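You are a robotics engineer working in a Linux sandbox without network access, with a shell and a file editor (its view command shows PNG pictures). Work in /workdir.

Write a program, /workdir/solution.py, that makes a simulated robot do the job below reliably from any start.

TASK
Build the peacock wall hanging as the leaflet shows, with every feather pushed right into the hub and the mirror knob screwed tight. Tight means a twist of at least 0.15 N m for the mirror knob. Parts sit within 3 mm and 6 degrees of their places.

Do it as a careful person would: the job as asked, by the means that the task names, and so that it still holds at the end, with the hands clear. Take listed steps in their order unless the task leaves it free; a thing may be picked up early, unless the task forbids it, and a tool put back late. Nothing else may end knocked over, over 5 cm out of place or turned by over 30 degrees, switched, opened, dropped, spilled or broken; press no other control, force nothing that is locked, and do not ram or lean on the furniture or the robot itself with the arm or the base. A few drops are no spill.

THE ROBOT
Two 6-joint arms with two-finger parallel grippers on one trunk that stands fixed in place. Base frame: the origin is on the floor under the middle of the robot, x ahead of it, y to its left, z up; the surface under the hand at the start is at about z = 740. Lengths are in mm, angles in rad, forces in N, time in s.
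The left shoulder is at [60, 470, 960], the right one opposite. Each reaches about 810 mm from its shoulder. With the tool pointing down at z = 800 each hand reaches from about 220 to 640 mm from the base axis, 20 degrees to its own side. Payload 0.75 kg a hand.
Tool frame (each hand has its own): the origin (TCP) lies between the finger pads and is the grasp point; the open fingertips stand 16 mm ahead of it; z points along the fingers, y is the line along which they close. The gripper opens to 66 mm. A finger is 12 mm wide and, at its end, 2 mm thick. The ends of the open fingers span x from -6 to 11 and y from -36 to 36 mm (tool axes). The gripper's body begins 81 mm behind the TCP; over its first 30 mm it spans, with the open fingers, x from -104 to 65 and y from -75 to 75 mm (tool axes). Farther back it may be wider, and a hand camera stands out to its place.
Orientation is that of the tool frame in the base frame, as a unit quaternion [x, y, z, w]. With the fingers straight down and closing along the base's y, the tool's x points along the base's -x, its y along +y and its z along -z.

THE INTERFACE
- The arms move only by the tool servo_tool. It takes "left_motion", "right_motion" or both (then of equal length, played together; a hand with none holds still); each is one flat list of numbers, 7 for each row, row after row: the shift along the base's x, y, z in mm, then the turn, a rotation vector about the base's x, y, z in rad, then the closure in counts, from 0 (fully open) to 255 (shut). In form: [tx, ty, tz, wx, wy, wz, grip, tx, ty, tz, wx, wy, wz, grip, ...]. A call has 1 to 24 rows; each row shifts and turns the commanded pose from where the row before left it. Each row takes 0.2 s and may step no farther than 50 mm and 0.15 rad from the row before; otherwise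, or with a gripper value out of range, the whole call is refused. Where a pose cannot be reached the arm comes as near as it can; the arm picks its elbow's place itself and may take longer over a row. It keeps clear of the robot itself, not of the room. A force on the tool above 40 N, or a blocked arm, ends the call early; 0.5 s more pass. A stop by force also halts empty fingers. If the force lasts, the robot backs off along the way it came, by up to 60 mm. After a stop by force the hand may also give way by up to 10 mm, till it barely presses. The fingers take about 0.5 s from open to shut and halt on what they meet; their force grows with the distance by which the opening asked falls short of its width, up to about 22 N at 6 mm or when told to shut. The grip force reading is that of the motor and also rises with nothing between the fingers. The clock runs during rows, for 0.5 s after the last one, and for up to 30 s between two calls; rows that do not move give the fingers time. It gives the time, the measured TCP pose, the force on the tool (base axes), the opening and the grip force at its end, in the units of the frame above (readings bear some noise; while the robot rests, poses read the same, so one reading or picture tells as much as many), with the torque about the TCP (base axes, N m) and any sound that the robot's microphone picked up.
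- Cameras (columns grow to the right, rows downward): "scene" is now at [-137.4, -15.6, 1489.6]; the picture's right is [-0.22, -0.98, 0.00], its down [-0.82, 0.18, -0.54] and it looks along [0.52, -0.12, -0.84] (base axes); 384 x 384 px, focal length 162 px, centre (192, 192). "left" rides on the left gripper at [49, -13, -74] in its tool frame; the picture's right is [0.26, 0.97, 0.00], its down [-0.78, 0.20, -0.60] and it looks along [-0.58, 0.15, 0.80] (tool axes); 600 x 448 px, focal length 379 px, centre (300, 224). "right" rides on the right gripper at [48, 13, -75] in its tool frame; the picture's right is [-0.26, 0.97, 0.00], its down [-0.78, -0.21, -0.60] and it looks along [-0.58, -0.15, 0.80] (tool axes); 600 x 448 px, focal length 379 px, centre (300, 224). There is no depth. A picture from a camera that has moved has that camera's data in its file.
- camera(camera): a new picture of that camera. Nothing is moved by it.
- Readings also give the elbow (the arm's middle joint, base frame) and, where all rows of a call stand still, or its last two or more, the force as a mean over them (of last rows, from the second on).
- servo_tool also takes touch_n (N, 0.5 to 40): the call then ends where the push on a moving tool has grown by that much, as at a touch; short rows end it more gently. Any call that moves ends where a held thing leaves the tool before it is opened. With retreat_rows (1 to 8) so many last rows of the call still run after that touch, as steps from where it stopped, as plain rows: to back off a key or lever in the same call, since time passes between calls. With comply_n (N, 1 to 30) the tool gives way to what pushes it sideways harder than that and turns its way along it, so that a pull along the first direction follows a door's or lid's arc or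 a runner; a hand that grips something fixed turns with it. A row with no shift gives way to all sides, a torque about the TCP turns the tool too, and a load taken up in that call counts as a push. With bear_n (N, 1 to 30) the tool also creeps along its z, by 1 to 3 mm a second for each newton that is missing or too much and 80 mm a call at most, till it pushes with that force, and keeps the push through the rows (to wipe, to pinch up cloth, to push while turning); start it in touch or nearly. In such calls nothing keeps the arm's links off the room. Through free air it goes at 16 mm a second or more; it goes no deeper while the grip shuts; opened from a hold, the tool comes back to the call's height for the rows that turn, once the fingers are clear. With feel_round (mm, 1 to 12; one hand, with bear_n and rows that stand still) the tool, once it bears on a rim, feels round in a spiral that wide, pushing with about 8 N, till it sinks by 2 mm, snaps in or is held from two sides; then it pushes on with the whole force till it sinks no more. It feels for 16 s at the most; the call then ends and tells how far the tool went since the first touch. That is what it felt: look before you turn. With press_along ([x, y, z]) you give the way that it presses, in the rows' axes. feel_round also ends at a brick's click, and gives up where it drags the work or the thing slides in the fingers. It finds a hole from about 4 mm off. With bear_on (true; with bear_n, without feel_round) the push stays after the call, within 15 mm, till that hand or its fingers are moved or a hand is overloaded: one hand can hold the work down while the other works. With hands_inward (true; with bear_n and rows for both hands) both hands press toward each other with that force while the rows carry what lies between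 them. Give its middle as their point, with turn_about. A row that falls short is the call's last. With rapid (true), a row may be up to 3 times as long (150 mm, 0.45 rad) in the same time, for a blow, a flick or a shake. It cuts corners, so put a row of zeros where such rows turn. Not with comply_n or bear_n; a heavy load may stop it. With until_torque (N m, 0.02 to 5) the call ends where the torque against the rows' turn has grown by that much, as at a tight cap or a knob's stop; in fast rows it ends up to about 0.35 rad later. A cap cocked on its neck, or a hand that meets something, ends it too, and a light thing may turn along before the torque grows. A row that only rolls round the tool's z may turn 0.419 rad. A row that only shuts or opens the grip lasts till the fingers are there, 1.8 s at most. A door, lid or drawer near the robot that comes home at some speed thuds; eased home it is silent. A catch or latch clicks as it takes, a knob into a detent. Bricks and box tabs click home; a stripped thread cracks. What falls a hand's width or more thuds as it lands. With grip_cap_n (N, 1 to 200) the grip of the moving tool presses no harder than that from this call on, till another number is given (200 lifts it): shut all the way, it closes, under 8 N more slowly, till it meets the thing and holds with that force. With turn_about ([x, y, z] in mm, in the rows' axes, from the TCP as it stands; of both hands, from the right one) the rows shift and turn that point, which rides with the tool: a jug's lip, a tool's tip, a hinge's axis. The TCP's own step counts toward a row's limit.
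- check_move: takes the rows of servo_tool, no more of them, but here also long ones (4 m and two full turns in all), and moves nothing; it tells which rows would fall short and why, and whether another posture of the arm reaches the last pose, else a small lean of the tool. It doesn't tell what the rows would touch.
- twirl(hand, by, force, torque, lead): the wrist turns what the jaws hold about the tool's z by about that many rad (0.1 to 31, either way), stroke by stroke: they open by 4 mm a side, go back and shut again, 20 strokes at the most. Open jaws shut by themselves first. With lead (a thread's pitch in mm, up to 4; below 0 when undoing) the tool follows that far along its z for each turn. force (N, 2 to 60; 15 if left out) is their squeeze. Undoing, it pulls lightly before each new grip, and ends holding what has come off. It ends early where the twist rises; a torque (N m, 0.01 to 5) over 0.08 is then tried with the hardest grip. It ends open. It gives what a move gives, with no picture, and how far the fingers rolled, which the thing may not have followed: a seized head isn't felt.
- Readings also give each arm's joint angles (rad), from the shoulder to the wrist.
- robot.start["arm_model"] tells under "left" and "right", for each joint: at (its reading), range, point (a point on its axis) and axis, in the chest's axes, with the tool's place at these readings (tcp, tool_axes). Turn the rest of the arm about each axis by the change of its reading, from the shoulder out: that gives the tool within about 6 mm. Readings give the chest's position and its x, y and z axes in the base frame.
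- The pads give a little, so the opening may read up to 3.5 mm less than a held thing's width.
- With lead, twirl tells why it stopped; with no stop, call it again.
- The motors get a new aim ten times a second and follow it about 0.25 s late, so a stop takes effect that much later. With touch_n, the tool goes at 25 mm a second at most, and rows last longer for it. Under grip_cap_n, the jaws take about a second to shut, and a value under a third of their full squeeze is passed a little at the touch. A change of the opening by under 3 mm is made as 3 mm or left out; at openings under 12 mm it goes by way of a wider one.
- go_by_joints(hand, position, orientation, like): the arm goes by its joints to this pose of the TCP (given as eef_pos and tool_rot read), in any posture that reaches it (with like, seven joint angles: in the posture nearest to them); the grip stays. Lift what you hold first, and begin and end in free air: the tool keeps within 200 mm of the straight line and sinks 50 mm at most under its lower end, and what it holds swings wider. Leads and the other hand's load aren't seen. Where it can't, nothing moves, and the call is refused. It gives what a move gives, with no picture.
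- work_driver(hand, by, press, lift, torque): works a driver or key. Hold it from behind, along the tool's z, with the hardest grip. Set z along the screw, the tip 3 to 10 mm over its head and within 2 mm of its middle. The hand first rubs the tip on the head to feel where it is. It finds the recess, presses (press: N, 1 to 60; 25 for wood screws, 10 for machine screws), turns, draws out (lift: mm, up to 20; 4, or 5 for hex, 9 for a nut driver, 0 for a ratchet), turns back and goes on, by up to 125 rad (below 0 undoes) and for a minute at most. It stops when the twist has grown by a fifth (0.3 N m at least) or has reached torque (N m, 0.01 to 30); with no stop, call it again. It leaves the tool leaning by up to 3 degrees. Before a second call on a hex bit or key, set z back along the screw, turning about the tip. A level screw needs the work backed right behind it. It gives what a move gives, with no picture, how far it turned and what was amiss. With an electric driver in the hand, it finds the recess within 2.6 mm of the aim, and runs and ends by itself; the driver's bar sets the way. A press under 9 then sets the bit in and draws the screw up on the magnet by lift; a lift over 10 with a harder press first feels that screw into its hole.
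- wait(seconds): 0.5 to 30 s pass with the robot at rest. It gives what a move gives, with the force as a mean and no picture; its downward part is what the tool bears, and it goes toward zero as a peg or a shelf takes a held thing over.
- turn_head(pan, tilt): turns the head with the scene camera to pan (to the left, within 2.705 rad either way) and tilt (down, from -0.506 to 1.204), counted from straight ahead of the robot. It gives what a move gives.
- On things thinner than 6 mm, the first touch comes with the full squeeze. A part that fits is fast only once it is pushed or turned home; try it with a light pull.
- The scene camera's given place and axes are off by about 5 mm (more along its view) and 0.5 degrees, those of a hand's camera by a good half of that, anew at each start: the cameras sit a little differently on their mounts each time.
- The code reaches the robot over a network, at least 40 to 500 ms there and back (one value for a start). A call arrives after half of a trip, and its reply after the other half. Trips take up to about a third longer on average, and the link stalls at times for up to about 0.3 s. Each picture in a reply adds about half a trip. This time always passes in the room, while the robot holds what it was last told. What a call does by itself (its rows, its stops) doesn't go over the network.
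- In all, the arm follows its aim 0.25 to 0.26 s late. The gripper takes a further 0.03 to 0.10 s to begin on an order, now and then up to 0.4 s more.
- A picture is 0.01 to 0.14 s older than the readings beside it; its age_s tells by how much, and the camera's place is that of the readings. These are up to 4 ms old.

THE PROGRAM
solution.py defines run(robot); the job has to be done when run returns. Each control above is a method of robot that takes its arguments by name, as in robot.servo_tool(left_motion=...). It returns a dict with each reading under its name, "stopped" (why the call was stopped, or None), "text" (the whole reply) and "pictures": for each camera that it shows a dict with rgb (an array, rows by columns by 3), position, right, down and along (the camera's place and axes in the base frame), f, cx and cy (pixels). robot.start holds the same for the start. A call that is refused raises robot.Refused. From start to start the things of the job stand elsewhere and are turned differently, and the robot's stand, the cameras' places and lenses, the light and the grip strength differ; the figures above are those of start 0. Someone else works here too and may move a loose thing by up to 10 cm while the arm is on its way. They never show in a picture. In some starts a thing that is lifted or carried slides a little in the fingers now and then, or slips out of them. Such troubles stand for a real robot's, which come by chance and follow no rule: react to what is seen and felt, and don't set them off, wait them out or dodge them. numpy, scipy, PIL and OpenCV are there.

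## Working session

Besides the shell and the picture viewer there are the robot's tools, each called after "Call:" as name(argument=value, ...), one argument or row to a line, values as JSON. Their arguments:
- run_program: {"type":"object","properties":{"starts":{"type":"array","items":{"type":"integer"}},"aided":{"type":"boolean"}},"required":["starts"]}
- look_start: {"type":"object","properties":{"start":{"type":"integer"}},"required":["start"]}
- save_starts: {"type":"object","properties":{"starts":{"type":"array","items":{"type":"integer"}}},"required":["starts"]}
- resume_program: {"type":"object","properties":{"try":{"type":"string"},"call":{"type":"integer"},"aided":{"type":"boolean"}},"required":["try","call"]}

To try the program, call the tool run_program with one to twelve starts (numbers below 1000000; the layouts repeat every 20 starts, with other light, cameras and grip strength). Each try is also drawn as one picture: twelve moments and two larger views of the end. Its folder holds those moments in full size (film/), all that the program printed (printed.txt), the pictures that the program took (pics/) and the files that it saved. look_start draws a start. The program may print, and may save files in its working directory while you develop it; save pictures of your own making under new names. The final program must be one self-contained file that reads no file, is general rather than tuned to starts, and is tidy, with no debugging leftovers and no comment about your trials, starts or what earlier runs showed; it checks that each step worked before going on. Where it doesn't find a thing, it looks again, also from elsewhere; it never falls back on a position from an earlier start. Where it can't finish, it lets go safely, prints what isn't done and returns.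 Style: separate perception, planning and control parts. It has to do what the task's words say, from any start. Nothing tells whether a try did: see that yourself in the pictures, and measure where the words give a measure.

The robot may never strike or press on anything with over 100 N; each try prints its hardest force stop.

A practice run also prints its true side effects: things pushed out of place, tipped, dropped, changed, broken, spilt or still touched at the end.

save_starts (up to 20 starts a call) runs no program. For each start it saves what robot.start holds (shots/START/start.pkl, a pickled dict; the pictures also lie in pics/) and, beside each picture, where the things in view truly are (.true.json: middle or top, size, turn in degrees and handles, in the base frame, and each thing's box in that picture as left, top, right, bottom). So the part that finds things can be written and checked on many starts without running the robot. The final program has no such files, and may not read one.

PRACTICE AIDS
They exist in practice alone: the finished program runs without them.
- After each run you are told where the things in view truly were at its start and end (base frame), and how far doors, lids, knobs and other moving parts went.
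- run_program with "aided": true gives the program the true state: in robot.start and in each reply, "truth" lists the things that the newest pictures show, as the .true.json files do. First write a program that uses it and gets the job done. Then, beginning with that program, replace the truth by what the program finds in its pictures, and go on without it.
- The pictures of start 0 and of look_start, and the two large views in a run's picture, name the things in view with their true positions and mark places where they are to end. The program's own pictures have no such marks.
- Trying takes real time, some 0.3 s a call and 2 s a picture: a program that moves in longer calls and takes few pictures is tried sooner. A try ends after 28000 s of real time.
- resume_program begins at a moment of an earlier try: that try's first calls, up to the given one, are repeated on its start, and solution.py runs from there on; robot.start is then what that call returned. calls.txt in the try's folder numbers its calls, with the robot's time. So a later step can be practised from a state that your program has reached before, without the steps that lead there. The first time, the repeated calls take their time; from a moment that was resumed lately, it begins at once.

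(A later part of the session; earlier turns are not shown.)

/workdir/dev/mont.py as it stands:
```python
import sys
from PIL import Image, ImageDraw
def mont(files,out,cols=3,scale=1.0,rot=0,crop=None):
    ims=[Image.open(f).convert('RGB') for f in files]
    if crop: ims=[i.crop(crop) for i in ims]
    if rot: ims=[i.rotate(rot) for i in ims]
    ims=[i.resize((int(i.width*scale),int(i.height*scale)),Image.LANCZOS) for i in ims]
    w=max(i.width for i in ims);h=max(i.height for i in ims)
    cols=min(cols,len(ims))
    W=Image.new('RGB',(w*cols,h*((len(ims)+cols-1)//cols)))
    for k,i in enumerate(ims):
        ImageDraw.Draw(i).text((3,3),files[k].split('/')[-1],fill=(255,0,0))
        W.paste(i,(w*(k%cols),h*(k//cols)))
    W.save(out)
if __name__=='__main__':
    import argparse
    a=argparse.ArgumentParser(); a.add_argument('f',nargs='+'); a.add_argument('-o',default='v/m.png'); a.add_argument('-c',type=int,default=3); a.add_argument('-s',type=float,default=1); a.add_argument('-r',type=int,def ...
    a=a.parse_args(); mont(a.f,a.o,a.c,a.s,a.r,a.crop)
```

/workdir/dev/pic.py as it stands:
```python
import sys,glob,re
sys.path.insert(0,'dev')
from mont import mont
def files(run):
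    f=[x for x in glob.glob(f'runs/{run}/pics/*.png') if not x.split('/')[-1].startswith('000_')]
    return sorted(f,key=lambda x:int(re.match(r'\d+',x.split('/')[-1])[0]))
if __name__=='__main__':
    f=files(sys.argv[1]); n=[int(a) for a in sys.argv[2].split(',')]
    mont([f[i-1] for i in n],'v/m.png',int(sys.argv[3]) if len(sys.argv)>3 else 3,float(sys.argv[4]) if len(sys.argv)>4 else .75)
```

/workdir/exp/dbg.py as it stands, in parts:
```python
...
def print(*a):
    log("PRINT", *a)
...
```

View /workdir/runs/045_start3330/film.png

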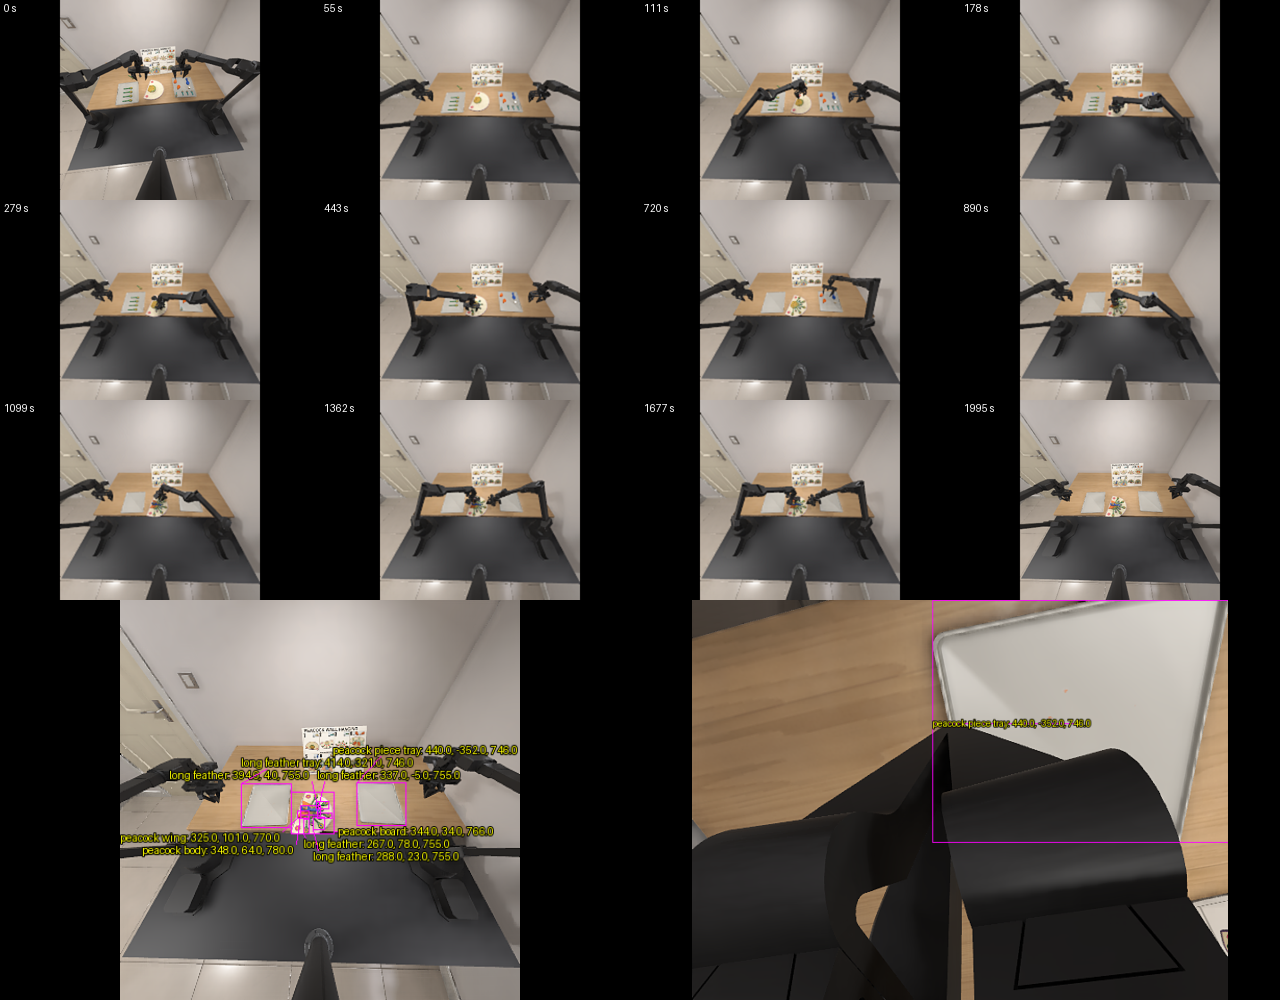

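```bash
cd /workdir && awk '$2>1230' runs/045_start3330/calls.txt | awk '{printf "%s:%s ", $1, substr($4,1,1); if ($4=="camera") printf "(%s)\n",$2}' ; ls runs/045_start3330/pics/*.png | wc -l; python3 - <<'E'
import sys
sys.path.insert(0,'dev')
from pic import files
f=files('045_start3330'); print(len(f)); print([x.split('/')[-1] for x in f[-40:]])
E
```

```text
568:s 569:c (1231.8)
570:s 571:c (1234.8)
572:s 573:s 574:s 575:c (1242.5)
576:s 577:s 578:c (1247.5)
579:s 580:s 581:s 582:s 583:c (1256.0)
584:s 585:s 586:c (1264.8)
587:s 588:c (1268.8)
589:s 590:c (1271.8)
591:s 592:c (1275.5)
593:s 594:s 595:s 596:s 597:s 598:c (1293.4)
599:s 600:s 601:s 602:s 603:s 604:s 605:s 606:s 607:s 608:s 609:s 610:s 611:s 612:s 613:s 614:s 615:c (1333.9)
616:s 617:s 618:s 619:s 620:s 621:s 622:s 623:s 624:s 625:s 626:s 627:s 628:s 629:s 630:s 631:s 632:c (1374.5)
633:s 634:s 635:s 636:s 637:s 638:s 639:s 640:s 641:s 642:s 643:s 644:s 645:s 646:s 647:s 648:s 649:c (1415.2)
650:s 651:s 652:s 653:s 654:s 655:s 656:s 657:s 658:s 659:s 660:s 661:s 662:s 663:s 664:s 665:s 666:c (1456.2)
667:s 668:s 669:s 670:s 671:s 672:s 673:s 674:s 675:s 676:s 677:s 678:s 679:s 680:s 681:s 682:s 683:s 684:s 685:s 686:s 687:s 688:s 689:s 690:s 691:s 692:s 693:s 694:s 695:s 696:s 697:s 698:s 699:s 700:s 701:s 702:s 703:s 704:s 705:s 706:s 707:s 708:s 709:s 710:c (1535.1)
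711:s 712:s 713:s 714:s 715:s 716:s 717:s 718:s 719:s 720:s 721:s 722:s 723:s 724:s 725:s 726:s 727:s 728:s 729:s 730:s 731:s 732:s 733:s 734:s 735:s 736:s 737:s 738:s 739:s 740:s 741:s 742:s 743:s 744:s 745:s 746:s 747:s 748:s 749:s 750:s 751:s 752:s 753:s 754:c (1613.7)
755:s 756:s 757:s 758:s 759:s 760:s 761:s 762:s 763:s 764:s 765:s 766:s 767:s 768:s 769:s 770:s 771:s 772:s 773:s 774:s 775:s 776:s 777:s 778:s 779:s 780:s 781:s 782:s 783:s 784:s 785:s 786:s 787:s 788:s 789:s 790:s 791:s 792:s 793:s 794:s 795:s 796:s 797:s 798:c (1692.1)
799:s 800:s 801:s 802:s 803:s 804:s 805:s 806:s 807:s 808:s 809:s 810:s 811:s 812:c (1717.5)
813:s 814:s 815:s 816:s 817:s 818:s 819:s 820:s 821:s 822:s 823:s 824:s 825:g 826:s 827:s 828:s 829:c (1751.8)
830:s 831:c (1755.1)
832:s 833:s 834:s 835:s 836:s 837:c (1775.9)
838:s 839:s 840:s 841:s 842:s 843:s 844:s 845:s 846:s 847:s 848:s 849:g 850:s 851:s 852:s 853:c (1808.6)
854:s 855:c (1812.2)
856:s 857:s 858:s 859:s 860:s 861:c (1833.4)
862:s 863:s 864:s 865:s 866:s 867:s 868:s 869:s 870:s 871:s 872:s 873:s 874:c (1856.2)
875:s 876:s 877:s 878:s 879:s 880:s 881:s 882:s 883:s 884:s 885:s 886:s 887:g 888:s 889:s 890:s 891:c (1889.7)
892:s 893:c (1893.3)
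894:s 895:s 896:s 897:s 898:s 899:c (1914.8)
900:s 901:s 902:s 903:s 904:s 905:s 906:s 907:s 908:s 909:s 910:s 911:g 912:s 913:s 914:s 915:c (1946.4)
916:s 917:c (1949.9)
918:s 919:s 920:s 921:s 922:s 923:c (1971.3)
924:s 925:s 926:s 927:s 928:s 929:s 930:g 931:s 932:s 933:s 208
205
['591_right.png', '596_right.png', '599_right.png', '604_right.png', '608_left.png', '610_left.png', '614_left.png', '617_left.png', '622_left.png', '627_right.png', '629_right.png', '633_right.png', '636_right.png', '641_right.png', '644_left.png', '646_left.png', '648_left.png', '650_left.png', '657_left.png', '674_left.png', '692_left.png', '709_left.png', '727_left.png', '772_left.png', '817_left.png', '862_left.png', '876_left.png', '893_left.png', '895_left.png', '902_left.png', '918_left.png', '920_left.png', '926_left.png', '939_left.png', '957_left.png', '959_left.png', '965_left.png', '981_left.png', '983_left.png', '990_left.png']
```

```bash
cd /workdir && cat dev/kt.py; python3 dev/kt.py 040_start50 043_start84 043_start91 043_start94 2>&1 | cut -c1-260
```

```text
import pickle,sys,re
for run in sys.argv[1:]:
    T,S=pickle.load(open(f'runs/{run}/truth.pkl','rb'))
    L=open(f'runs/{run}/log.txt').read().split('\n')
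    pics=[int(l.split('/')[1][:3]) for l in L if re.search(r'\d   knob ',l)]
    if not pics: continue
    out=[];last=None
    for n in range(pics[0],pics[-1]+3):
        t=T.get(n,[]); k=[x for x in t if 'knob' in x['name']]; b=[x for x in t if 'board' in x['name']]
        if not k or not b: continue
        y=k[0]['yaw']-b[0]['yaw']
        r=[(float(l.split()[2]),float(l.split()[4])) for l in L if ' roll ' in l and int(l.split('/')[1][:3])==n-1]
        if last is not None: out.append('%.0f(%.0f,%.2f,z%.1f)'%((last-y+20)%360-20,r[-1][0]*57.3 if r else 0,max([x[1] for x in r] or [0]),k[0]['centre'][2]-790))
        last=y
    print(run,' '.join(out))
040_start50 314(309,0.14,z7.0) 314(309,0.15,z6.0) 316(309,0.15,z5.0) 315(309,0.13,z4.0) 316(309,0.16,z3.0) 315(309,0.16,z2.0) 268(284,0.19,z2.0) 0(0,0.00,z2.0) 0(0,0.00,z2.0) 0(0,0.00,z2.0) 0(60,0.27,z2.0) 0(0,0.00,z2.0) 0(0,0.00,z2.0) 0(0,0.00,z2.0) 0(0,0.00,
043_start84 304(309,0.13,z7.0) 308(309,0.16,z6.0) 311(309,0.13,z5.0) 313(309,0.14,z4.0) 315(309,0.14,z3.0) 312(309,0.16,z2.0) 300(309,0.31,z2.0) 2(43,0.34,z2.0) 0(43,0.36,z2.0) 0(0,0.00,z2.0)
043_start91 301(309,0.17,z7.0) 307(309,0.16,z6.0) 311(309,0.17,z5.0) 313(309,0.19,z4.0) 315(309,0.17,z3.0) 316(309,0.19,z3.0) 315(309,0.20,z2.0) 68(69,0.50,z2.0)
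043_start94 306(309,0.11,z7.0) 310(309,0.13,z6.0) 312(309,0.10,z5.0) 314(309,0.14,z4.0) 316(309,0.14,z3.0) 311(309,0.14,z2.0) 296(309,0.33,z2.0) 1(34,0.39,z2.0) 0(0,0.00,z2.0)
```

```bash
cd /workdir && awk '$2>1100' runs/045_start3332/calls.txt | awk '{printf "%s:%s ", $1, substr($4,1,1); if ($4=="camera") printf "(%s)\n",$2}' | head -70; python3 - <<'E'
import sys
sys.path.insert(0,'dev')
from pic import files
f=files('045_start3332'); print(len(f))
E
grep -c camera runs/045_start3332/calls.txt; grep -n camera runs/045_start3332/calls.txt | awk '{print NR":"$1}' | cut -d: -f1,2 | tail -75 | tr '\n' ' '
```

```text
579:s 580:c (1100.3)
581:s 582:c (1102.2)
583:s 584:c (1104.8)
585:s 586:s 587:s 588:s 589:c (1111.8)
590:s 591:c (1114.3)
592:s 593:c (1117.9)
594:s 595:c (1120.0)
596:s 597:c (1123.5)
598:s 599:s 600:s 601:s 602:c (1137.7)
603:s 604:s 605:s 606:s 607:s 608:s 609:s 610:s 611:s 612:g 613:s 614:s 615:s 616:c (1165.1)
617:s 618:c (1168.6)
619:s 620:s 621:s 622:s 623:s 624:c (1189.5)
625:s 626:c (1193.9)
627:s 628:s 629:c (1201.1)
630:s 631:c (1206.3)
632:s 633:s 634:c (1214.4)
635:s 636:s 637:c (1221.2)
638:s 639:s 640:c (1230.5)
641:s 642:s 643:c (1240.7)
644:s 645:c (1243.4)
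646:s 647:c (1247.0)
648:s 649:c (1252.3)
650:s 651:c (1256.7)
652:s 653:c (1259.5)
654:s 655:c (1263.8)
656:s 657:s 658:c (1271.6)
659:s 660:c (1276.6)
661:s 662:c (1279.5)
663:s 664:c (1283.8)
665:s 666:s 667:c (1291.6)
668:s 669:s 670:c (1299.2)
671:s 672:c (1302.0)
673:s 674:s 675:c (1308.2)
676:s 677:c (1310.9)
678:s 679:c (1315.0)
680:s 681:c (1317.3)
682:s 683:c (1319.7)
684:s 685:s 686:c (1327.6)
687:s 688:s 689:c (1335.3)
690:s 691:s 692:c (1340.3)
693:s 694:s 695:c (1345.9)
696:s 697:c (1349.7)
698:s 699:s 700:c (1354.9)
701:s 702:s 703:c (1361.0)
704:s 705:s 706:c (1367.5)
707:s 708:c (1370.9)
709:s 710:c (1373.7)
711:s 712:s 713:c (1380.2)
714:s 715:c (1383.6)
716:s 717:c (1386.5)
718:s 719:s 720:c (1394.2)
721:s 722:c (1397.7)
723:s 724:c (1401.3)
725:s 726:s 727:c (1409.1)
728:s 729:c (1414.7)
730:s 731:g 732:s 733:c (1420.2)
734:s 735:c (1424.5)
736:s 737:s 738:c (1431.8)
739:s 740:c (1437.0)
741:s 742:s 743:c (1445.3)
744:s 745:s 746:c (1452.1)
747:s 748:s 749:c (1461.2)
750:s 751:s 752:s 753:c (1472.3)
754:s 755:c (1475.0)
756:s 757:c (1478.7)
758:s 759:c (1484.0)
760:s 761:c (1488.3)
762:s 763:c (1491.1)
764:s 765:c (1495.5)
766:s 767:s 768:c (1503.3)
567
567
493:1372 494:1374 495:1376 496:1379 497:1381 498:1384 499:1387 500:1390 501:1393 502:1395 503:1397 504:1399 505:1401 506:1403 507:1405 508:1408 509:1410 510:1412 511:1414 512:1417 513:1420 514:1422 515:1425 516:1427 517:1429 518:1431 519:1433 520:1436 521:1439 522:1442 523:1445 524:1447 525:1450 526:1453 527:1456 528:1458 529:1460 530:1463 531:1465 532:1467 533:1470 534:1472 535:1474 536:1477 537:1479 538:1481 539:1483 540:1485 541:1487 542:1489 543:1491 544:1494 545:1496 546:1498 547:1500 548:1503 549:1506 550:1508 551:1511 552:1513 553:1516 554:1519 555:1522 556:1524 557:1526 558:1529 559:1531 560:1534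 561:1537 562:1540 563:1542 564:1544 565:1547 566:1549 567:1551 
```

View /workdir/runs/045_start3332/film.png

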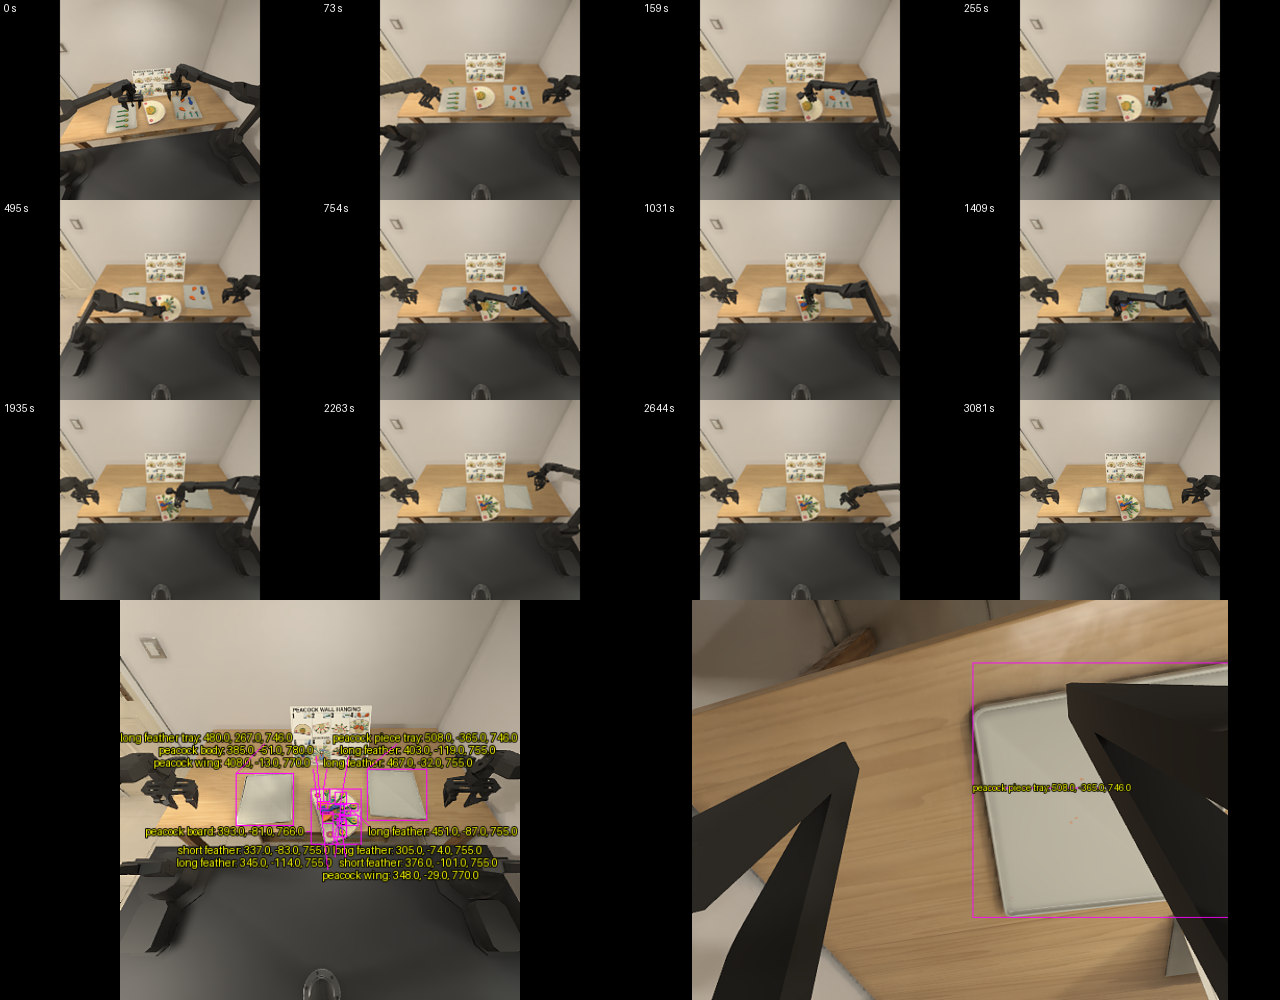

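```bash
cd /workdir && cat > dev/picc.py <<'E'
"""pictures by call number: picc.py RUN c1,c2,... [cols] [scale]"""
import sys
sys.path.insert(0,'dev')
from pic import files, mont
run=sys.argv[1]
cams=[int(l.split()[0]) for l in open(f'runs/{run}/calls.txt') if 'camera' in l]
f=files(run)
want=[int(a) for a in sys.argv[2].split(',')]
print(len(f),len(cams))
sel=[f[cams.index(c)] for c in want]
print([s.split('/')[-1] for s in sel])
mont(sel,'v/m.png',int(sys.argv[3]) if len(sys.argv)>3 else 3,float(sys.argv[4]) if len(sys.argv)>4 else .75)
E
python3 dev/picc.py 045_start3332 584,589,591,593,595,597,602,616,618 3 0.75
```

```text
567 567
['642_right.png', '647_right.png', '649_right.png', '651_right.png', '653_right.png', '655_right.png', '660_left.png', '675_right.png', '677_right.png']
```

View /workdir/v/m.png

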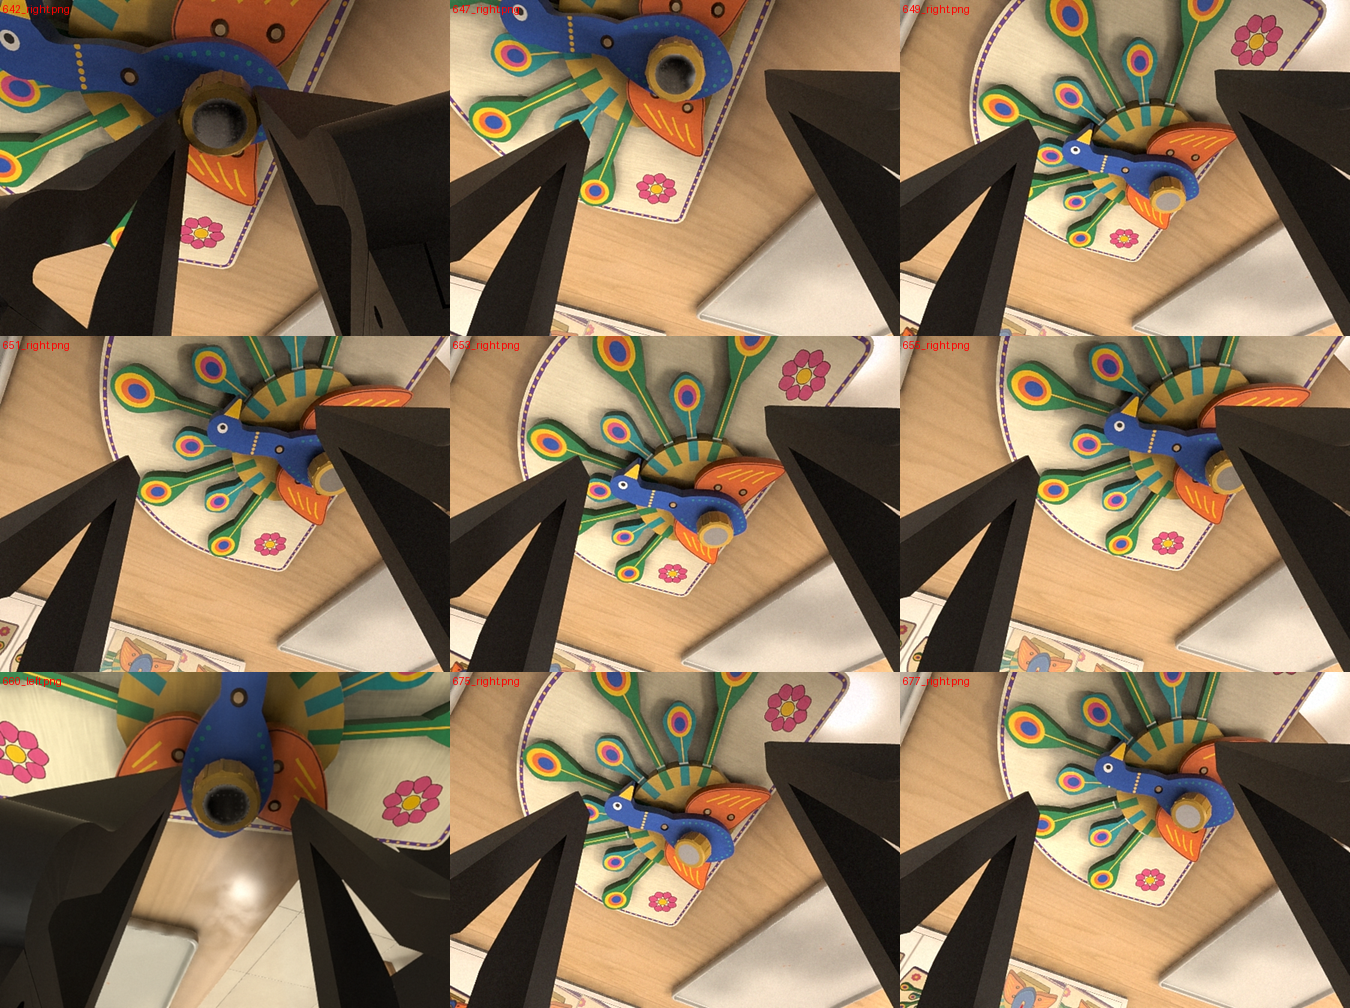

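```bash
cd /workdir && grep go_by runs/045_start3332/calls.txt; sed -n 596,620p runs/045_start3332/calls.txt; ls runs/045_start3332/pics | grep -E '^6[5-7]'; cat runs/045_start3332/pics/660_left.json | head -c 600; grep -n "40 N" runs/04[0-3]*/log.txt | cut -c1-200
```

```text
1 0.8 s go_by_joints
4 5.0 s go_by_joints
612 1154.2 s go_by_joints
731 1417.5 s go_by_joints
596 1123.2 s servo_tool
597 1123.5 s camera
598 1129.0 s servo_tool
599 1131.0 s servo_tool
600 1133.3 s servo_tool
601 1137.5 s servo_tool
602 1137.7 s camera
603 1140.7 s servo_tool
604 1142.4 s servo_tool
605 1143.3 s servo_tool
606 1145.2 s servo_tool
607 1147.1 s servo_tool
608 1148.8 s servo_tool
609 1149.7 s servo_tool
610 1151.2 s servo_tool
611 1153.3 s servo_tool
612 1154.2 s go_by_joints
613 1156.2 s servo_tool
614 1160.2 s servo_tool
615 1164.9 s servo_tool
616 1165.1 s camera
617 1168.4 s servo_tool
618 1168.6 s camera
619 1176.4 s servo_tool
620 1178.7 s servo_tool
651_right.json
651_right.png
653_right.json
653_right.png
655_right.json
655_right.png
660_left.json
660_left.png
675_right.json
675_right.png
677_right.json
677_right.png
{"position": [401.1, -71.0, 898.9], "right": [-0.916, -0.3971, 0.0568], "down": [-0.2885, 0.7505, 0.5945], "along": [-0.2787, 0.5283, -0.8021], "f": 378.6, "cx": 300.0, "cy": 224.0, "age_s": 0.03}runs/041_start65/log.txt:832: 450/144 STOP stopped in row 5 (right hand): the force on the tool passed its limit at 40 N (the readings are from after the stop); the commanded pose is now the measured 
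runs/041_start65/log.txt:833: 450/144 PRINT Setback: stopped in row 5 (right hand): the force on the tool passed its limit at 40 N (the readings are from after the stop); the commanded pose is now the
```

```bash
cd /workdir && cat src/40_planning.py
```

```text
# ======================================================================================
# Planning
# ======================================================================================

TRAVEL_Z = 828.0
CARRY_ROOM = 14.0
LOOK_HEIGHT = 85.0
RELAY_COST = 4.0
DRAG_COST = 2.0
DRAG_LEG = 60.0
MAX_OVERHANG = 80.0
LEAST_FOOTING = 55.0
NUDGE = 30.0
STROKE = 2.7
ROUTES = ((0, np.inf), (TRAVEL_Z, 500), (870, np.inf), (870, 460), (900, 380))


class Grasp:
    """A way to hold a thing: frame is the tool's pose in the thing's frame.

    A final grasp leaves the hand camera a good view of the part's way into its seat.
    """
    way = UP

    def __init__(self, spot, width, yaw, cost=0.0, final=True, turn=0, pitch=0, roll=0, height=2.3):
        self.width, self.final = width, final and abs(pitch) <= 20 and not roll
        self.cost = cost + abs(turn) / 20 + (pitch / 15) ** 2 + abs(roll) / 6
        height += 3 * np.cos(pitch * DEG) + 4.85 * abs(np.sin(pitch * DEG)) + (width / 2 + 4) * abs(np.sin(roll * DEG))
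        hand = pose(rotation=rot_y(pitch * DEG) @ rot_x(np.pi + roll * DEG)) @ pose(3 * UP - FINGERTIP)
        self.frame = self.release = flat(*spot, height, (yaw + turn) * DEG) @ hand
        self.squared = flat(*spot, height, yaw * DEG) @ hand


class Pinch:
    """A way to hold a tumbled part, coming from way, and to let go of it so that it ends face up.

    The part lines up with the fingers as they shut. release is the tool's pose in the frame of the part at rest.
    """
    final = False
    UPS = np.array([rot_y(pitch * DEG) @ rot_x(roll * DEG) @ -UP
                    for pitch, roll in product(range(-84, 85, 4), range(-54, 55, 6))])

    def __init__(self, part, tool, site, width, way):
        self.width, self.frame, self.way = width, inverse(part.place) @ tool, way @ part.place[:3, :3]
        point, across = site
        line = self.frame[:3, 1] * np.sign(self.frame[:3, 1] @ across)
        self.squared = turning_about(point, swing(line, across)) @ self.frame
        self.release, self.cost = self.best_release(part.shape)
        self.cost += norm(line - across) * 4

    def best_release(self, shape):
        """Weighs how far the part is past its balance against how far it has to drop for the hand to keep clear."""
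        ups = np.r_[[UP], self.UPS @ self.squared[:3, :3].T]
        hand = hand_points(round(self.width) + 10)
        lowest = (ups @ apply(self.squared, hand).T - np.where(hand[:, 2] < -60, 12, 2)).min(1)
        heights = ups @ shape.corners.T
        pivots, drops = shape.corners[heights.argmin(1)], np.maximum(heights.min(1) - lowest, 0)
        tilts = np.arccos(np.clip(ups[:, 2], -1, 1))
        spans = ((shape.centre - pivots) * ups)[:, :2].sum(1) / np.maximum(np.sin(tilts), 0.01)
        beyond = np.pi / 2 - tilts - np.arctan2(shape.centre[2], np.maximum(spans, 10))
        leans = np.arccos(np.clip(-ups @ self.squared[:3, 2], -1, 1))
        costs = np.maximum(25 * DEG - beyond, 0) / (8 * DEG) + tilts + drops / 8 + leans ** 2
        best = costs.argmin()
        tilted = turning_about(pivots[best] * (1, 1, 0), swing(ups[best], UP))
        height = drops[best] + 1 - apply(tilted, shape.corners)[:, 2].min()
        return raised(tilted, height) @ self.squared, costs[best]


PITCHES = (0, -10, 10, -20, 20, -30, 30)


def feather_grasps(head, head_width, stem):
    grasps = [Grasp((head, 0), head_width, yaw, final=not yaw, turn=turn, pitch=pitch, roll=roll)
              for yaw, turn, pitch, roll in product((0, 180), (0, -10, 10), PITCHES, (0, -6, 6))]
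    return grasps + [Grasp((x, 0), 7, yaw, 1.5, False, pitch=pitch, roll=roll)
                     for x, yaw, pitch, roll in product(stem, (0, 180), (*PITCHES, -42, 42), (0, -12, 12, -24, 24))]


def slab_grasps(spots):
    """Each spot is a point, the direction across which it is gripped, the width there and a cost."""
    return [Grasp(spot, width, across + flip, cost, pitch=pitch, roll=roll)
            for (spot, across, width, cost), flip, pitch, roll in product(spots, (90, -90), PITCHES, (0, -5, 5))]


def wing_grasps(side):
    return slab_grasps([((26 * side, -15), 37 * side, 40, 0), ((27.5 * side, -15), 55 * side, 42, 0.3),
                        ((28 * side, -14), 72 * side, 44, 0.6)])


GRASPS = {name: sorted(grasps, key=lambda grasp: grasp.cost) for name, grasps in {
    "short feather": feather_grasps(52, 24, [20]),
    "long feather": feather_grasps(90.5, 30.4, [52, 25]),
    "right wing": wing_grasps(1),
    "left wing": wing_grasps(-1),
    "body": slab_grasps([((0, -13), 0, 40, 0), ((1.2, 25), 0, 16, 1.0)]),
    "knob": [Grasp(heading(yaw * DEG)[:2] * 0.3, 27, yaw, pitch=pitch, height=4)
             for yaw, pitch in product(range(0, 360, 30), PITCHES)],
    "board": [Grasp(pin, width, yaw, cost, pitch=pitch, height=height)
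              for (pin, width, height, cost), yaw, pitch in product(
                  [(DOWEL, 6, 18, 0), (STUD, 6, 27, 0.5), (STUD, 6, 36.5, 2), (STUD, 27, 39, 0)],
                  range(0, 360, 10), PITCHES)]}.items()}


@cache
def pinch_sites(shape):
    """Where a part can be pinched: the point, the direction across it, and its width there."""
    sites = [(shape.centre + heading(yaw) * 0.3, heading(yaw), 2 * KNOB_RADIUS)
             for yaw in np.arange(0, np.pi, 10 * DEG) if shape.round]
    for grasp in GRASPS[shape.name]:
        if grasp.frame[2, 2] < -0.9999 and np.allclose(grasp.frame, grasp.squared) and not shape.round:
            site = np.r_[apply(grasp.frame, FINGERTIP)[:2], shape.centre[2]], grasp.frame[:3, 1], grasp.width
            if all(norm(site[0] - other[0]) > 0.5 for other in sites):
                sites.append(site)
    return sites + [(point, UP, shape.middle[2]) for point, _, _ in sites[:1 if shape.round else None]]


def pushes(shape, yaw):
    """Shut fingers behind a part that is to slide in a direction: on its ground, or on a tray's rim."""
    line = pinch_sites(shape)[0][0] - np.outer(np.arange(0, 120, 0.5), heading(yaw * DEG))
    gaps = shape.solids[0][0].distance(line)
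    for (height, gap), flip, pitch in product(((0, 7.5), (TRAY_HEIGHT - TRAY_FLOOR, 4.8)), (90, -90), PITCHES):
        yield Grasp(line[np.argmax(gaps > gap), :2], 0, yaw + flip, height / 7, pitch=pitch, height=height)


def board_holds():
    """Shut fingers on bare spots of the board, leaning clear of a hand that turns the knob."""
    holds, leans = [], ((-30, 0), (-40, 0), (0, 35), (0, -35), (0, 45), (0, -45))
    for spot, yaw, (pitch, roll) in product(BARE_SPOTS, range(0, 360, 15), leans):
        hold = Grasp(spot, 0, yaw, pitch=pitch, roll=roll, height=-abs(roll) / 20)
        points = apply(hold.frame, hand_points(0))
        apart = (np.linalg.norm(points[:, :2] - STUD, axis=1) - np.where(points[:, 2] > 126, 142, 80)).min()
        hold.cost = (abs(pitch) + abs(roll) - min(apart, 50)) / 30
        if apart > 12:
            holds.append(hold)
    return sorted(holds, key=lambda hold: hold.cost)


HOLDS = board_holds()


class Move:
    """Taking a thing with an arm, to set it into a seat or to bring it to a place; shut fingers nudge it there."""

    def __init__(self, cost, arm, thing, grasp, opening, seat=None, place=None):
        self.cost, self.arm, self.thing, self.grasp, self.opening = cost, arm, thing, grasp, opening
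        self.seat, self.place, self.nudges = seat, place, not grasp.width

    @property
    def tool(self):
        return self.thing.place @ self.grasp.frame


def cheapest(options):
    return min(options, key=lambda option: option.cost, default=None)


def without_repeats(path):
    """The stops of a path that differ from the ones before them."""
    return [b for a, b in zip(path, path[1:]) if np.abs(b - a).max() > 0.002]


def clearance(points, solids, above=1.5):
    """The least level distance of points from the solids that they do not pass over."""
    least = Prism.BORDER
    for prism, frame in solids:
        low = points[points[:, 2] < frame[2, 3] + prism.top + above]
        if len(low):
            least = min(least, prism.distance(apply(inverse(frame), low)).min())
    return least


def headroom(points, solids, beside=20.0):
    """How high points are over the table, and over the solids within a level distance of them."""
    least = points[:, 2].min() - TABLE_Z
    for prism, frame in solids:
        near = points[prism.distance(apply(inverse(frame), points)) < beside]
        least = min(least, near[:, 2].min(initial=np.inf) - frame[2, 3] - prism.top)
    return least


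def way_out(board_shape, place, room):
    """How far a feather on the board has to be drawn back for its stem to have room from the hub and the body."""
    cover = [(prism, at) for prism, at in board_shape.solids if at[2, 3] + prism.top > PART_THICKNESS + 2]
    return next((by for by in range(70) if clearance(apply(place, np.array([[by, 0, 0]])), cover) >= room), 0)


@cache
def stand_off(board_shape, seat):
    """The distance from home at which a part is lined up with its seat."""
    return way_out(board_shape, seat.place, 11.5) if seat.slides else seat.gates[0] + 12


class Planner:
    """Chooses grasps, the board's place, spots to put parts down, viewpoints and routes."""

    def __init__(self, bench, arms):
        self.bench, self.arms = bench, arms
        self.failures, self.misses = Counter(), []

    def effort(self, arm, tool, margin=0.06):
        """0 for a pose that an arm takes with ease, more near its limits, and infinite where it cannot go."""
        joints = arm.linkage.solve(tool)
        if joints is None:
            return np.inf
        joints = joints - arm.offsets
        slack = arm.linkage.slack(joints)
        if (slack <= margin / 2 or joints[2] < 0.33 + 2 * margin or joints[4] < 0.3
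                or abs(joints[3]) > 1.5 or self.meets_leaflet(tool, 15 + 200 * margin)
                or tool[0, 3] < 2 * STAND_FRONT and self.meets_stand(arm.linkage.forward(joints), 10 + 100 * margin)
                or abs(tool[1, 3]) > 400 and self.sticks_out(arm, tool, 5 + 200 * margin)):
            return np.inf
        return max(0.0, 0.7 - joints[2]) * 2 + max(0.0, 2.5 - slack / 0.04) ** 3

    @staticmethod
    def meets_stand(tool, room):
        x, _, z = apply(tool, hand_points(48)).T
        return np.any((x < STAND_FRONT + room) & (z < STAND_TOP + 8))

    @staticmethod
    def sticks_out(arm, tool, room):
        """Beyond the width of the robot's stand there may be a wall."""
        wrist = tool[1, 3] - tool[1, 2] * arm.linkage.hand
        return max(np.abs(apply(tool, hand_points(48))[:, 1]).max(), abs(wrist) + 50) > STAND_HALF_WIDTH - room

    def meets_leaflet(self, tool, room):
        if self.bench.leaflet is None:
            return False
        x, y, z = apply(inverse(self.bench.leaflet.place) @ tool, hand_points(48)).T
        return np.any((x > z * LEAFLET_LEAN - room) & (np.abs(y) < LEAFLET_HALF_WIDTH + room) & (z < LEAFLET_HEIGHT))

    def drawn_in(self, arm, tool, radius=np.inf):
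        """The pose, moved toward the shoulder until it is within reach and within a radius, or None."""
        bearing, distance = arm.linkage.polar(tool[:3, 3] - tool[:3, 2] * arm.linkage.hand)
        for by in np.arange(max(0.0, distance - radius), 400, 5):
            nearer = shifted(tool, -heading(bearing) * by)
            if self.effort(arm, nearer, 0.0) < np.inf:
                return nearer
        return None

    def misses_near(self, tool):
        """How often the fingers have been at about this spot in vain."""
        return sum(norm(apply(tool, FINGERTIP) - spot) < 8 for spot in self.misses)

    def nearest_arms(self, point):
        return sorted(self.arms, key=lambda arm: arm.linkage.polar(point)[1])

    def obstacles(self, place, without=()):
        """The solids that rise above the ground on which something lies at a place."""
        level = max(place[2, 3], self.bench.ground(place[:3, 3]) - 2)
        return [(prism, frame) for prism, frame in self.bench.solids(without) if frame[2, 3] + prism.top > level + 3]

    @staticmethod
    def best_opening(tool, width, solids, others):
        """The opening that leaves the fingers the most room, and that room. They must shut on none of the others."""
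        openings = [min(66, width + more) for more in (18, 12, 8, 5)]
        rooms = []
        for opening in openings:
            rooms.append(min(clearance(apply(tool, hand_points(opening)), solids),
                             clearance(apply(tool, closing_points(opening, width)), others)))
            if rooms[-1] > 5:
                break
        return openings[np.argmax(rooms)], max(rooms)

    def picks(self, thing, grasps):
        """The ways in which a thing can be taken as it lies."""
        place, moves = thing.place, []
        solids, others = self.obstacles(place), self.obstacles(place, [thing])
        for grasp, arm in product(grasps, self.arms):
            tool = place @ grasp.frame
            cost = grasp.cost + self.effort(arm, tool) + self.failures[thing, arm, grasp]
            if cost < np.inf and self.effort(arm, raised(tool, 40), 0.03) < np.inf:
                opening, room = self.best_opening(tool, round(grasp.width), solids, others)
                if room > 0.8:
                    moves.append(Move(cost + (max(0.0, 5 - room) / 2) ** 2, arm, thing, grasp, opening))
        return moves

    def seat_effort(self, arm, frame, seat, board, margin=0.06):
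        """How hard it is to bring a part home that is held with the tool at frame."""
        distance = stand_off(self.bench.board.shape, seat)
        places = [seat.place, seat.before(distance, 8), seat.before(distance, 45 * seat.slides)]
        return max(self.effort(arm, board @ place @ frame, margin) for place in places)

    def mounting_cost(self, arm, grasp, seat, board):
        if not grasp.final:
            return np.inf
        cost = max(self.seat_effort(arm, frame, seat, board) for frame in (grasp.frame, grasp.squared))
        leaning_in = max(0.0, grasp.frame[0, 2]) * seat.slides
        return cost + 4 * leaning_in

    def fits_at_seat(self, grasp, seat):
        solids = self.bench.board.solids(np.eye(4))[1:]
        return clearance(apply(seat.place @ grasp.frame, hand_points(round(grasp.width) + 6)), solids) > 1.5

    def direct_moves(self, part, seats):
        """For each seat, the best way to take a part straight there, or None."""
        board = self.bench.board.place
        picks = self.picks(part, [grasp for grasp in GRASPS[part.shape.name] if grasp.final])
        best = []
        for seat in seats:
            moves = [Move(pick.cost + self.mounting_cost(pick.arm, pick.grasp, seat, board),
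                          pick.arm, part, pick.grasp, pick.opening, seat) for pick in picks if seat.shape is part.shape]
            best.append(next((move for move in sorted(moves, key=lambda move: move.cost)
                              if move.cost < np.inf and self.fits_at_seat(move.grasp, seat)), None))
        return best
< truncated lines 305-355 >
        return cheapest(moves)

    def pinches(self, part):
        """The ways in which a tumbled part can be taken: the pinch, the opening and the fingers' room."""
        solids, skin = self.bench.solids([part]), apply(part.place, part.shape.skin[0])
        for (point, across, width), roll, side in product(pinch_sites(part.shape), (0, 10, -10, 22, -22), (1, -1)):
            x, y, z = part.place[:3, :3] @ across * side
            slope = np.arcsin(np.clip(z, -1, 1)) + roll * DEG
            if abs(slope) > 40 * DEG or part.shape.round and roll:
                continue
            line = heading(np.arctan2(y, x)) * np.cos(slope) + UP * np.sin(slope)
            way = unit(UP - line * line[2])
            for pitch in (0, 15, -15, 30, -30, 40, -40, 46, -46):
                axes = rot(line * pitch * DEG) @ np.c_[np.cross(way, line), line, -way]
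                for depth in (3.5, 1.5, -0.5):
                    tool = pose(apply(part.place, point) - way * depth, axes) @ pose(-FINGERTIP)
                    opening, room = self.room_to_pinch(tool, round(width), solids, skin)
                    if room > -1.5:
                        pinch = Pinch(part, tool, (point, across), width, way)
                        pinch.cost += (pitch / 40) ** 2 + (3.5 - depth) / 4 + (max(0.0, 6 - room) / 2.5) ** 2
                        pinch.cost += norm(point - part.shape.centre) / 60 + (width < 10)
                        yield pinch, opening
                        break

    @staticmethod
    def room_to_pinch(tool, width, solids, skin):
        """The opening that leaves the fingers the most room beside a tumbled part and other things, and that room."""
        x, y, z = apply(inverse(tool), skin).T
        between = (z < FINGERTIP[2] + 1) & (np.abs(x - FINGERTIP[0]) < 7 + 0.3 * (FINGERTIP[2] - z))
        half, rooms = np.abs(y[between]).max(initial=width / 2), {}
        for opening in (min(66, width + more) for more in (18, 12, 7)):
            points = apply(tool, hand_points(opening))
            if (points[:, 2] - np.where(hand_points(opening)[:, 2] < -60, 5, 1.5)).min() > TABLE_Z and z.min() > -65:
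                rooms[opening] = min(opening / 2 - half, clearance(points, solids),
                                     clearance(apply(tool, closing_points(opening, width)), solids, 0) + 1)
        return max(rooms.items(), key=lambda item: item[1], default=(0, -np.inf))

    def righting_move(self, part):
        """The best way to bring a tumbled part face up to a free place, or None."""
        bench, picks = self.bench, []
        for (pinch, opening), arm in product(self.pinches(part), self.arms):
            tool = part.place @ pinch.frame
            cost = pinch.cost + self.effort(arm, tool) + self.effort(arm, raised(tool, 40), 0.03)
            cost += self.misses_near(tool)
            if cost < np.inf:
                picks.append(Move(cost, arm, part, pinch, opening))
        places = (place for place in self.free_places(part, part.middle, 70)
                  if not bench.board.covers(apply(place, part.shape.middle)))
        places = list(islice(places, 600))
        log("  righting", len(picks), len(places), sorted(round(pick.cost, 1) for pick in picks)[:3])  # DBG
        for move in sorted(picks, key=lambda pick: pick.cost)[:40]:
            for place in places:
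                tool = place @ move.grasp.release
                if (self.room_to_let_go(move.arm, part, move.grasp, place) and self.effort(move.arm, tool) < 0.3
                        and clearance(apply(tool, hand_points(66)), self.obstacles(place, [part]), 6) > 18):
                    move.place = place
                    return move
        return None

    def nudge_move(self, part):
        """The best way to slide a part that cannot be taken into the open and toward an arm, or None."""
        bench, solids, moves = self.bench, self.obstacles(part.place, [part]), []
        rim = apply(part.place, part.shape.rim)
        for yaw in range(0, 360, 15):
            shift = part.place[:3, :3] @ heading(yaw * DEG) * NUDGE
            rooms = [clearance(rim + shift * share, solids) for share in (0, 0.25, 0.5, 0.75, 1)]
            if (min(rooms) < min(rooms[0] - 1, 3) or shift[0] < 0 and rim[:, 0].min() + shift[0] < bench.front + 10
                    or bench.ground(part.middle + shift) != bench.ground(part.middle)):
                continue
            for push, arm in product(pushes(part.shape, yaw), self.arms):
                tools = [shifted(part.place @ push.frame, by) for by in (0, shift, 40 * UP)]
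                cost = push.cost + self.misses_near(tools[0]) + sum(self.effort(arm, tool) for tool in tools)
                cost += abs(arm.linkage.polar(part.middle + shift)[1] - 400) / 30 - rooms[-1] / 3
                if cost < np.inf and all(clearance(apply(tool, hand_points(0)), solids, -1) > 2 for tool in tools):
                    moves.append(Move(cost, arm, part, push, 0, place=shifted(part.place, shift)))
        return cheapest(moves)

    def next_move(self, parts, seats):
        """Pairs parts with seats and returns the first move; a part that lies on the board goes first."""
        bench = self.bench
        for part in parts:
            if (seat := bench.seat_of(part)) in seats:
                return self.refit_move(part, seat)
        table = [self.direct_moves(part, seats) for part in parts]
        costs = np.array([[min(move.cost if move else np.inf, 2 * RELAY_COST) + 100 * (part.shape is not seat.shape)
                           for move, seat in zip(moves, seats)] for moves, part in zip(table, parts)])
        pairs = sorted(zip(*linear_sum_assignment(costs)),
                       key=lambda pair: (not bench.board.covers(parts[pair[0]].middle), costs[pair]))
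        for row, column in pairs:
            moves = [table[row][column]]
            if costs[row, column] > RELAY_COST + 1:
                moves.append(self.relay_move(parts[row], [seats[column]]))
            if any(moves):
                return cheapest(filter(None, moves))
        blocked = (part for part in parts if not self.picks(part, GRASPS[part.shape.name]))
        return next(filter(None, map(self.nudge_move, blocked)), None)

    def board_cost(self, board, seats):
        """How hard it is to fill the seats with the board at a place."""
        total = 6 * RELAY_COST * (KNOB_SEAT in seats and self.knob_plan(board) is None)
        for seat in seats:
            supply = [part.middle for part in self.bench.parts(seat.shape)] or [board[:3, 3]]
            supplier, best = self.nearest_arms(np.mean(supply, 0))[0], 6 * RELAY_COST
            for grasp, arm in product(GRASPS[seat.shape.name], self.arms):
                cost = grasp.cost + RELAY_COST * (arm is not supplier)
                if cost < best:
                    best = min(best, cost + self.mounting_cost(arm, grasp, seat, board))
            total += best
        return total

    def overhang(self):
        """How much too far the board juts out over the table's edge, by its rim or by its centre of mass."""
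        board = self.bench.board
        rim, centre = apply(board.place, board.shape.rim), apply(board.place, BOARD_CENTRE)
        return self.bench.front - min(rim[:, 0].min() + MAX_OVERHANG, centre[0] - LEAST_FOOTING)

    def would_help(self, shift, parts, seats):
        """Whether there would be a move for one of the parts with the board shifted."""
        bench = copy(self.bench)
        moved = {thing: Thing(Belief(), thing.shape).put(shifted(thing.place, shift), (1, 1, 1, 0.01))
                 for thing in bench.board_and_riders()}
        bench.board, bench.loose = moved[bench.board], [moved.get(part, part) for part in bench.loose]
        return Planner(bench, self.arms).next_move([moved.get(part, part) for part in parts], seats) is not None

    def board_move(self, seats, parts=()):
        """The next leg on which to draw the board toward a better place, or None if it may stay.

        With parts, only a place will do at which there is a move for one of them.
        """
        bench, board = self.bench, self.bench.board
        others = [*bench.trays, *bench.fixtures, *(part for part in bench.loose if not board.covers(part.middle))]
        solids = [solid for thing in others for solid in thing.solids(thing.place)]
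        rim = apply(raised(board.place, -BOARD_THICKNESS), board.shape.rim)
        room, overhang = clearance(rim, solids), self.overhang()

        def is_free(shift):
            return (shift[0] >= min(overhang, 0) and clearance(rim + shift, solids) > 12
                    and all(clearance(rim + shift * share, solids) > min(room - 1, 8) for share in (0.25, 0.5, 0.75)))

        def cost_of(shift):
            return (self.board_cost(shifted(board.place, shift), seats) + norm(shift) / 200
                    + max(0.0, overhang - shift[0] + 40) / 10 + max(0.0, overhang - shift[0]) / 4)

        limit, tried = np.inf if parts else cost_of(np.zeros(3)) - DRAG_COST, []
        shifts = [np.array(shift) for shift in product(np.arange(-280, 121, 20), np.arange(-240, 241, 20), [0.0])]
        costs = [(cost_of(shift), shift) for shift in shifts if limit > 0 and norm(shift) > 15 and is_free(shift)]
        log("  board cost", limit + DRAG_COST, sorted(((round(c, 1), s[:2].tolist()) for c, s in costs))[:2])  # DBG
        for cost, shift in sorted(costs, key=lambda option: option[0]):
            if cost < limit and all(norm(shift - other) > 25 for other in tried):
                tried.append(shift)
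                move = self.drag_move(shift / np.ceil(norm(shift) / DRAG_LEG))
                if move and (not parts or self.would_help(shift, parts, seats)):
                    return move
        return None

    def drag_move(self, shift):
        """A pin or the knob is drawn along the line on which the fingers close, or it would slide out of them."""
        board = self.bench.board
        grasps = [grasp for grasp in GRASPS["board"] if (grasp.width > KNOB_RADIUS) == (KNOB_SEAT in self.bench.filled)
                  and abs(board.place[:3, :3] @ grasp.frame[:3, 1] @ shift) > 0.99 * norm(shift)]
        moves = self.picks(board, grasps)
        for move in moves:
            move.cost += self.effort(move.arm, shifted(move.tool, shift))
            move.place = shifted(board.place, shift)
        return cheapest(move for move in moves if move.cost < np.inf)

    @staticmethod
    def over_knob(arm, board, height, roll=STROKE):
        """An arm's pose for turning the knob at a height over its seat."""
        grip = apply(board @ KNOB_SEAT.before(height), GRASPS["knob"][0].frame[2, 3] * UP)
        return downward(grip, arm.linkage.polar(grip)[0] + roll)

    def knob_plan(self, board):
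        """The arm that turns the knob and the pose in which the other one holds the board down, or None."""
        for turner, holder in (self.arms, self.arms[::-1]):
            tools = [self.over_knob(turner, board, height, roll)
                     for height, roll in product((0, 20), np.linspace(-STROKE, STROKE, 7))]
            if all(self.effort(turner, tool) < np.inf for tool in tools):
                for tool in (board @ hold.frame for hold in HOLDS):
                    wrist = tool[:3, 3] - tool[:3, 2] * holder.linkage.hand
                    if ((wrist[1] - tools[0][1, 3]) * np.sign(holder.linkage.shoulder[1]) > 120
                            and tool[0, 3] > self.bench.front - 5 and self.effort(holder, tool) < 0.5
                            and self.effort(holder, raised(tool, 70), 0.03) < np.inf):
                        return turner, tool
        return None

    @staticmethod
    def parking(arm):
        return downward(arm.linkage.shoulder + (220, 0, 0), 0)

    def viewpoint(self, arm, point, height, turn=0.0, slantwise=False):
        """A pose from which the hand camera sees a point on the table, or None."""
        bearing, solids = arm.linkage.polar(point)[0], self.bench.solids()
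        options = list(product((0.45, 0.8, 1.2), (0, 0.4, -0.4, 0.9, -0.9, 1.5, -1.5, 2.2, -2.2)))
        for ahead, more in sorted(options, key=lambda option: slantwise * (abs(option[1]) - 1.5 * option[0])):
            yaw = bearing + turn + more
            tool = downward(np.r_[point[:2], TABLE_Z + height] - heading(yaw) * ahead * height, yaw)
            if (self.effort(arm, tool) < 0.3 and arm.linkage.polar(tool[:3, 3])[1] > 220
                    and clearance(apply(tool, hand_points(66)), solids, 20) > 22):
                return tool
        return None

    @staticmethod
    def sampled(arm, path):
        """The tool's poses in short steps along a path of joint angles."""
        legs = [np.linspace(a, b, 3 + int(np.abs((b - a) * (25, 25, 25, 8, 8, 6)).max()))[1:]
                for a, b in zip([arm.joints, *path], path)]
        return [arm.linkage.forward(joints + arm.offsets) for leg in legs for joints in leg]

    def route(self, arm, goal, points, ladder=ROUTES):
        """Joint angles that lead to a pose, by way of a lifted or drawn-in arm if the tool's points need that."""
        solids, best = self.bench.solids(), (-np.inf, None)
        for height, radius in ladder:
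            start, end = (raised(end, max(0.0, height - end[2, 3])) for end in (arm.tool, goal))
            stops = [self.drawn_in(arm, *stop) for stop in ([start], [start, radius], [end, radius], [end])]
            if any(stop is None for stop in stops):
                continue
            path = without_repeats([arm.joints, *(arm.joints_for(stop) for stop in (*stops, goal))])
            swept = [apply(tool, points) for tool in self.sampled(arm, path)]
            room = clearance(np.vstack(swept), solids, 6) if swept else np.inf
            if room > best[0]:
                best = room, path
            if room > 15:
                break
        log("    route", height, radius, "%.0f" % best[0])  # DBG
        return best[1]

    def carrying_route(self, arm, goal, points):
        """A route that ends over a pose and stays as low as is safe, so that what slips does not fall far."""
        path = self.route(arm, goal, points, ROUTES[1:])
        if not path:
            return path
        solids, tools = self.bench.solids(), self.sampled(arm, path)
        swept = np.array([apply(tool, points) for tool in tools])
        heights = np.array([tool[2, 3] for tool in tools])
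        needed = heights + CARRY_ROOM - [headroom(cloud, solids) for cloud in swept]
        way = np.cumsum(np.linalg.norm(np.diff(swept[..., :2], axis=0, prepend=swept[:1, :, :2]), axis=2).max(1))
        needed = (needed - 0.4 * np.abs(way[:, None] - way)).max(1)
        tools = [self.drawn_in(arm, raised(tool, by)) for tool, by in zip(tools, np.minimum(needed - heights, 0))]
        log("    carry", [round(tool[2, 3]) for tool in tools if tool is not None])  # DBG
        return without_repeats([arm.joints, *(arm.joints_for(tool) for tool in tools if tool is not None)])
```

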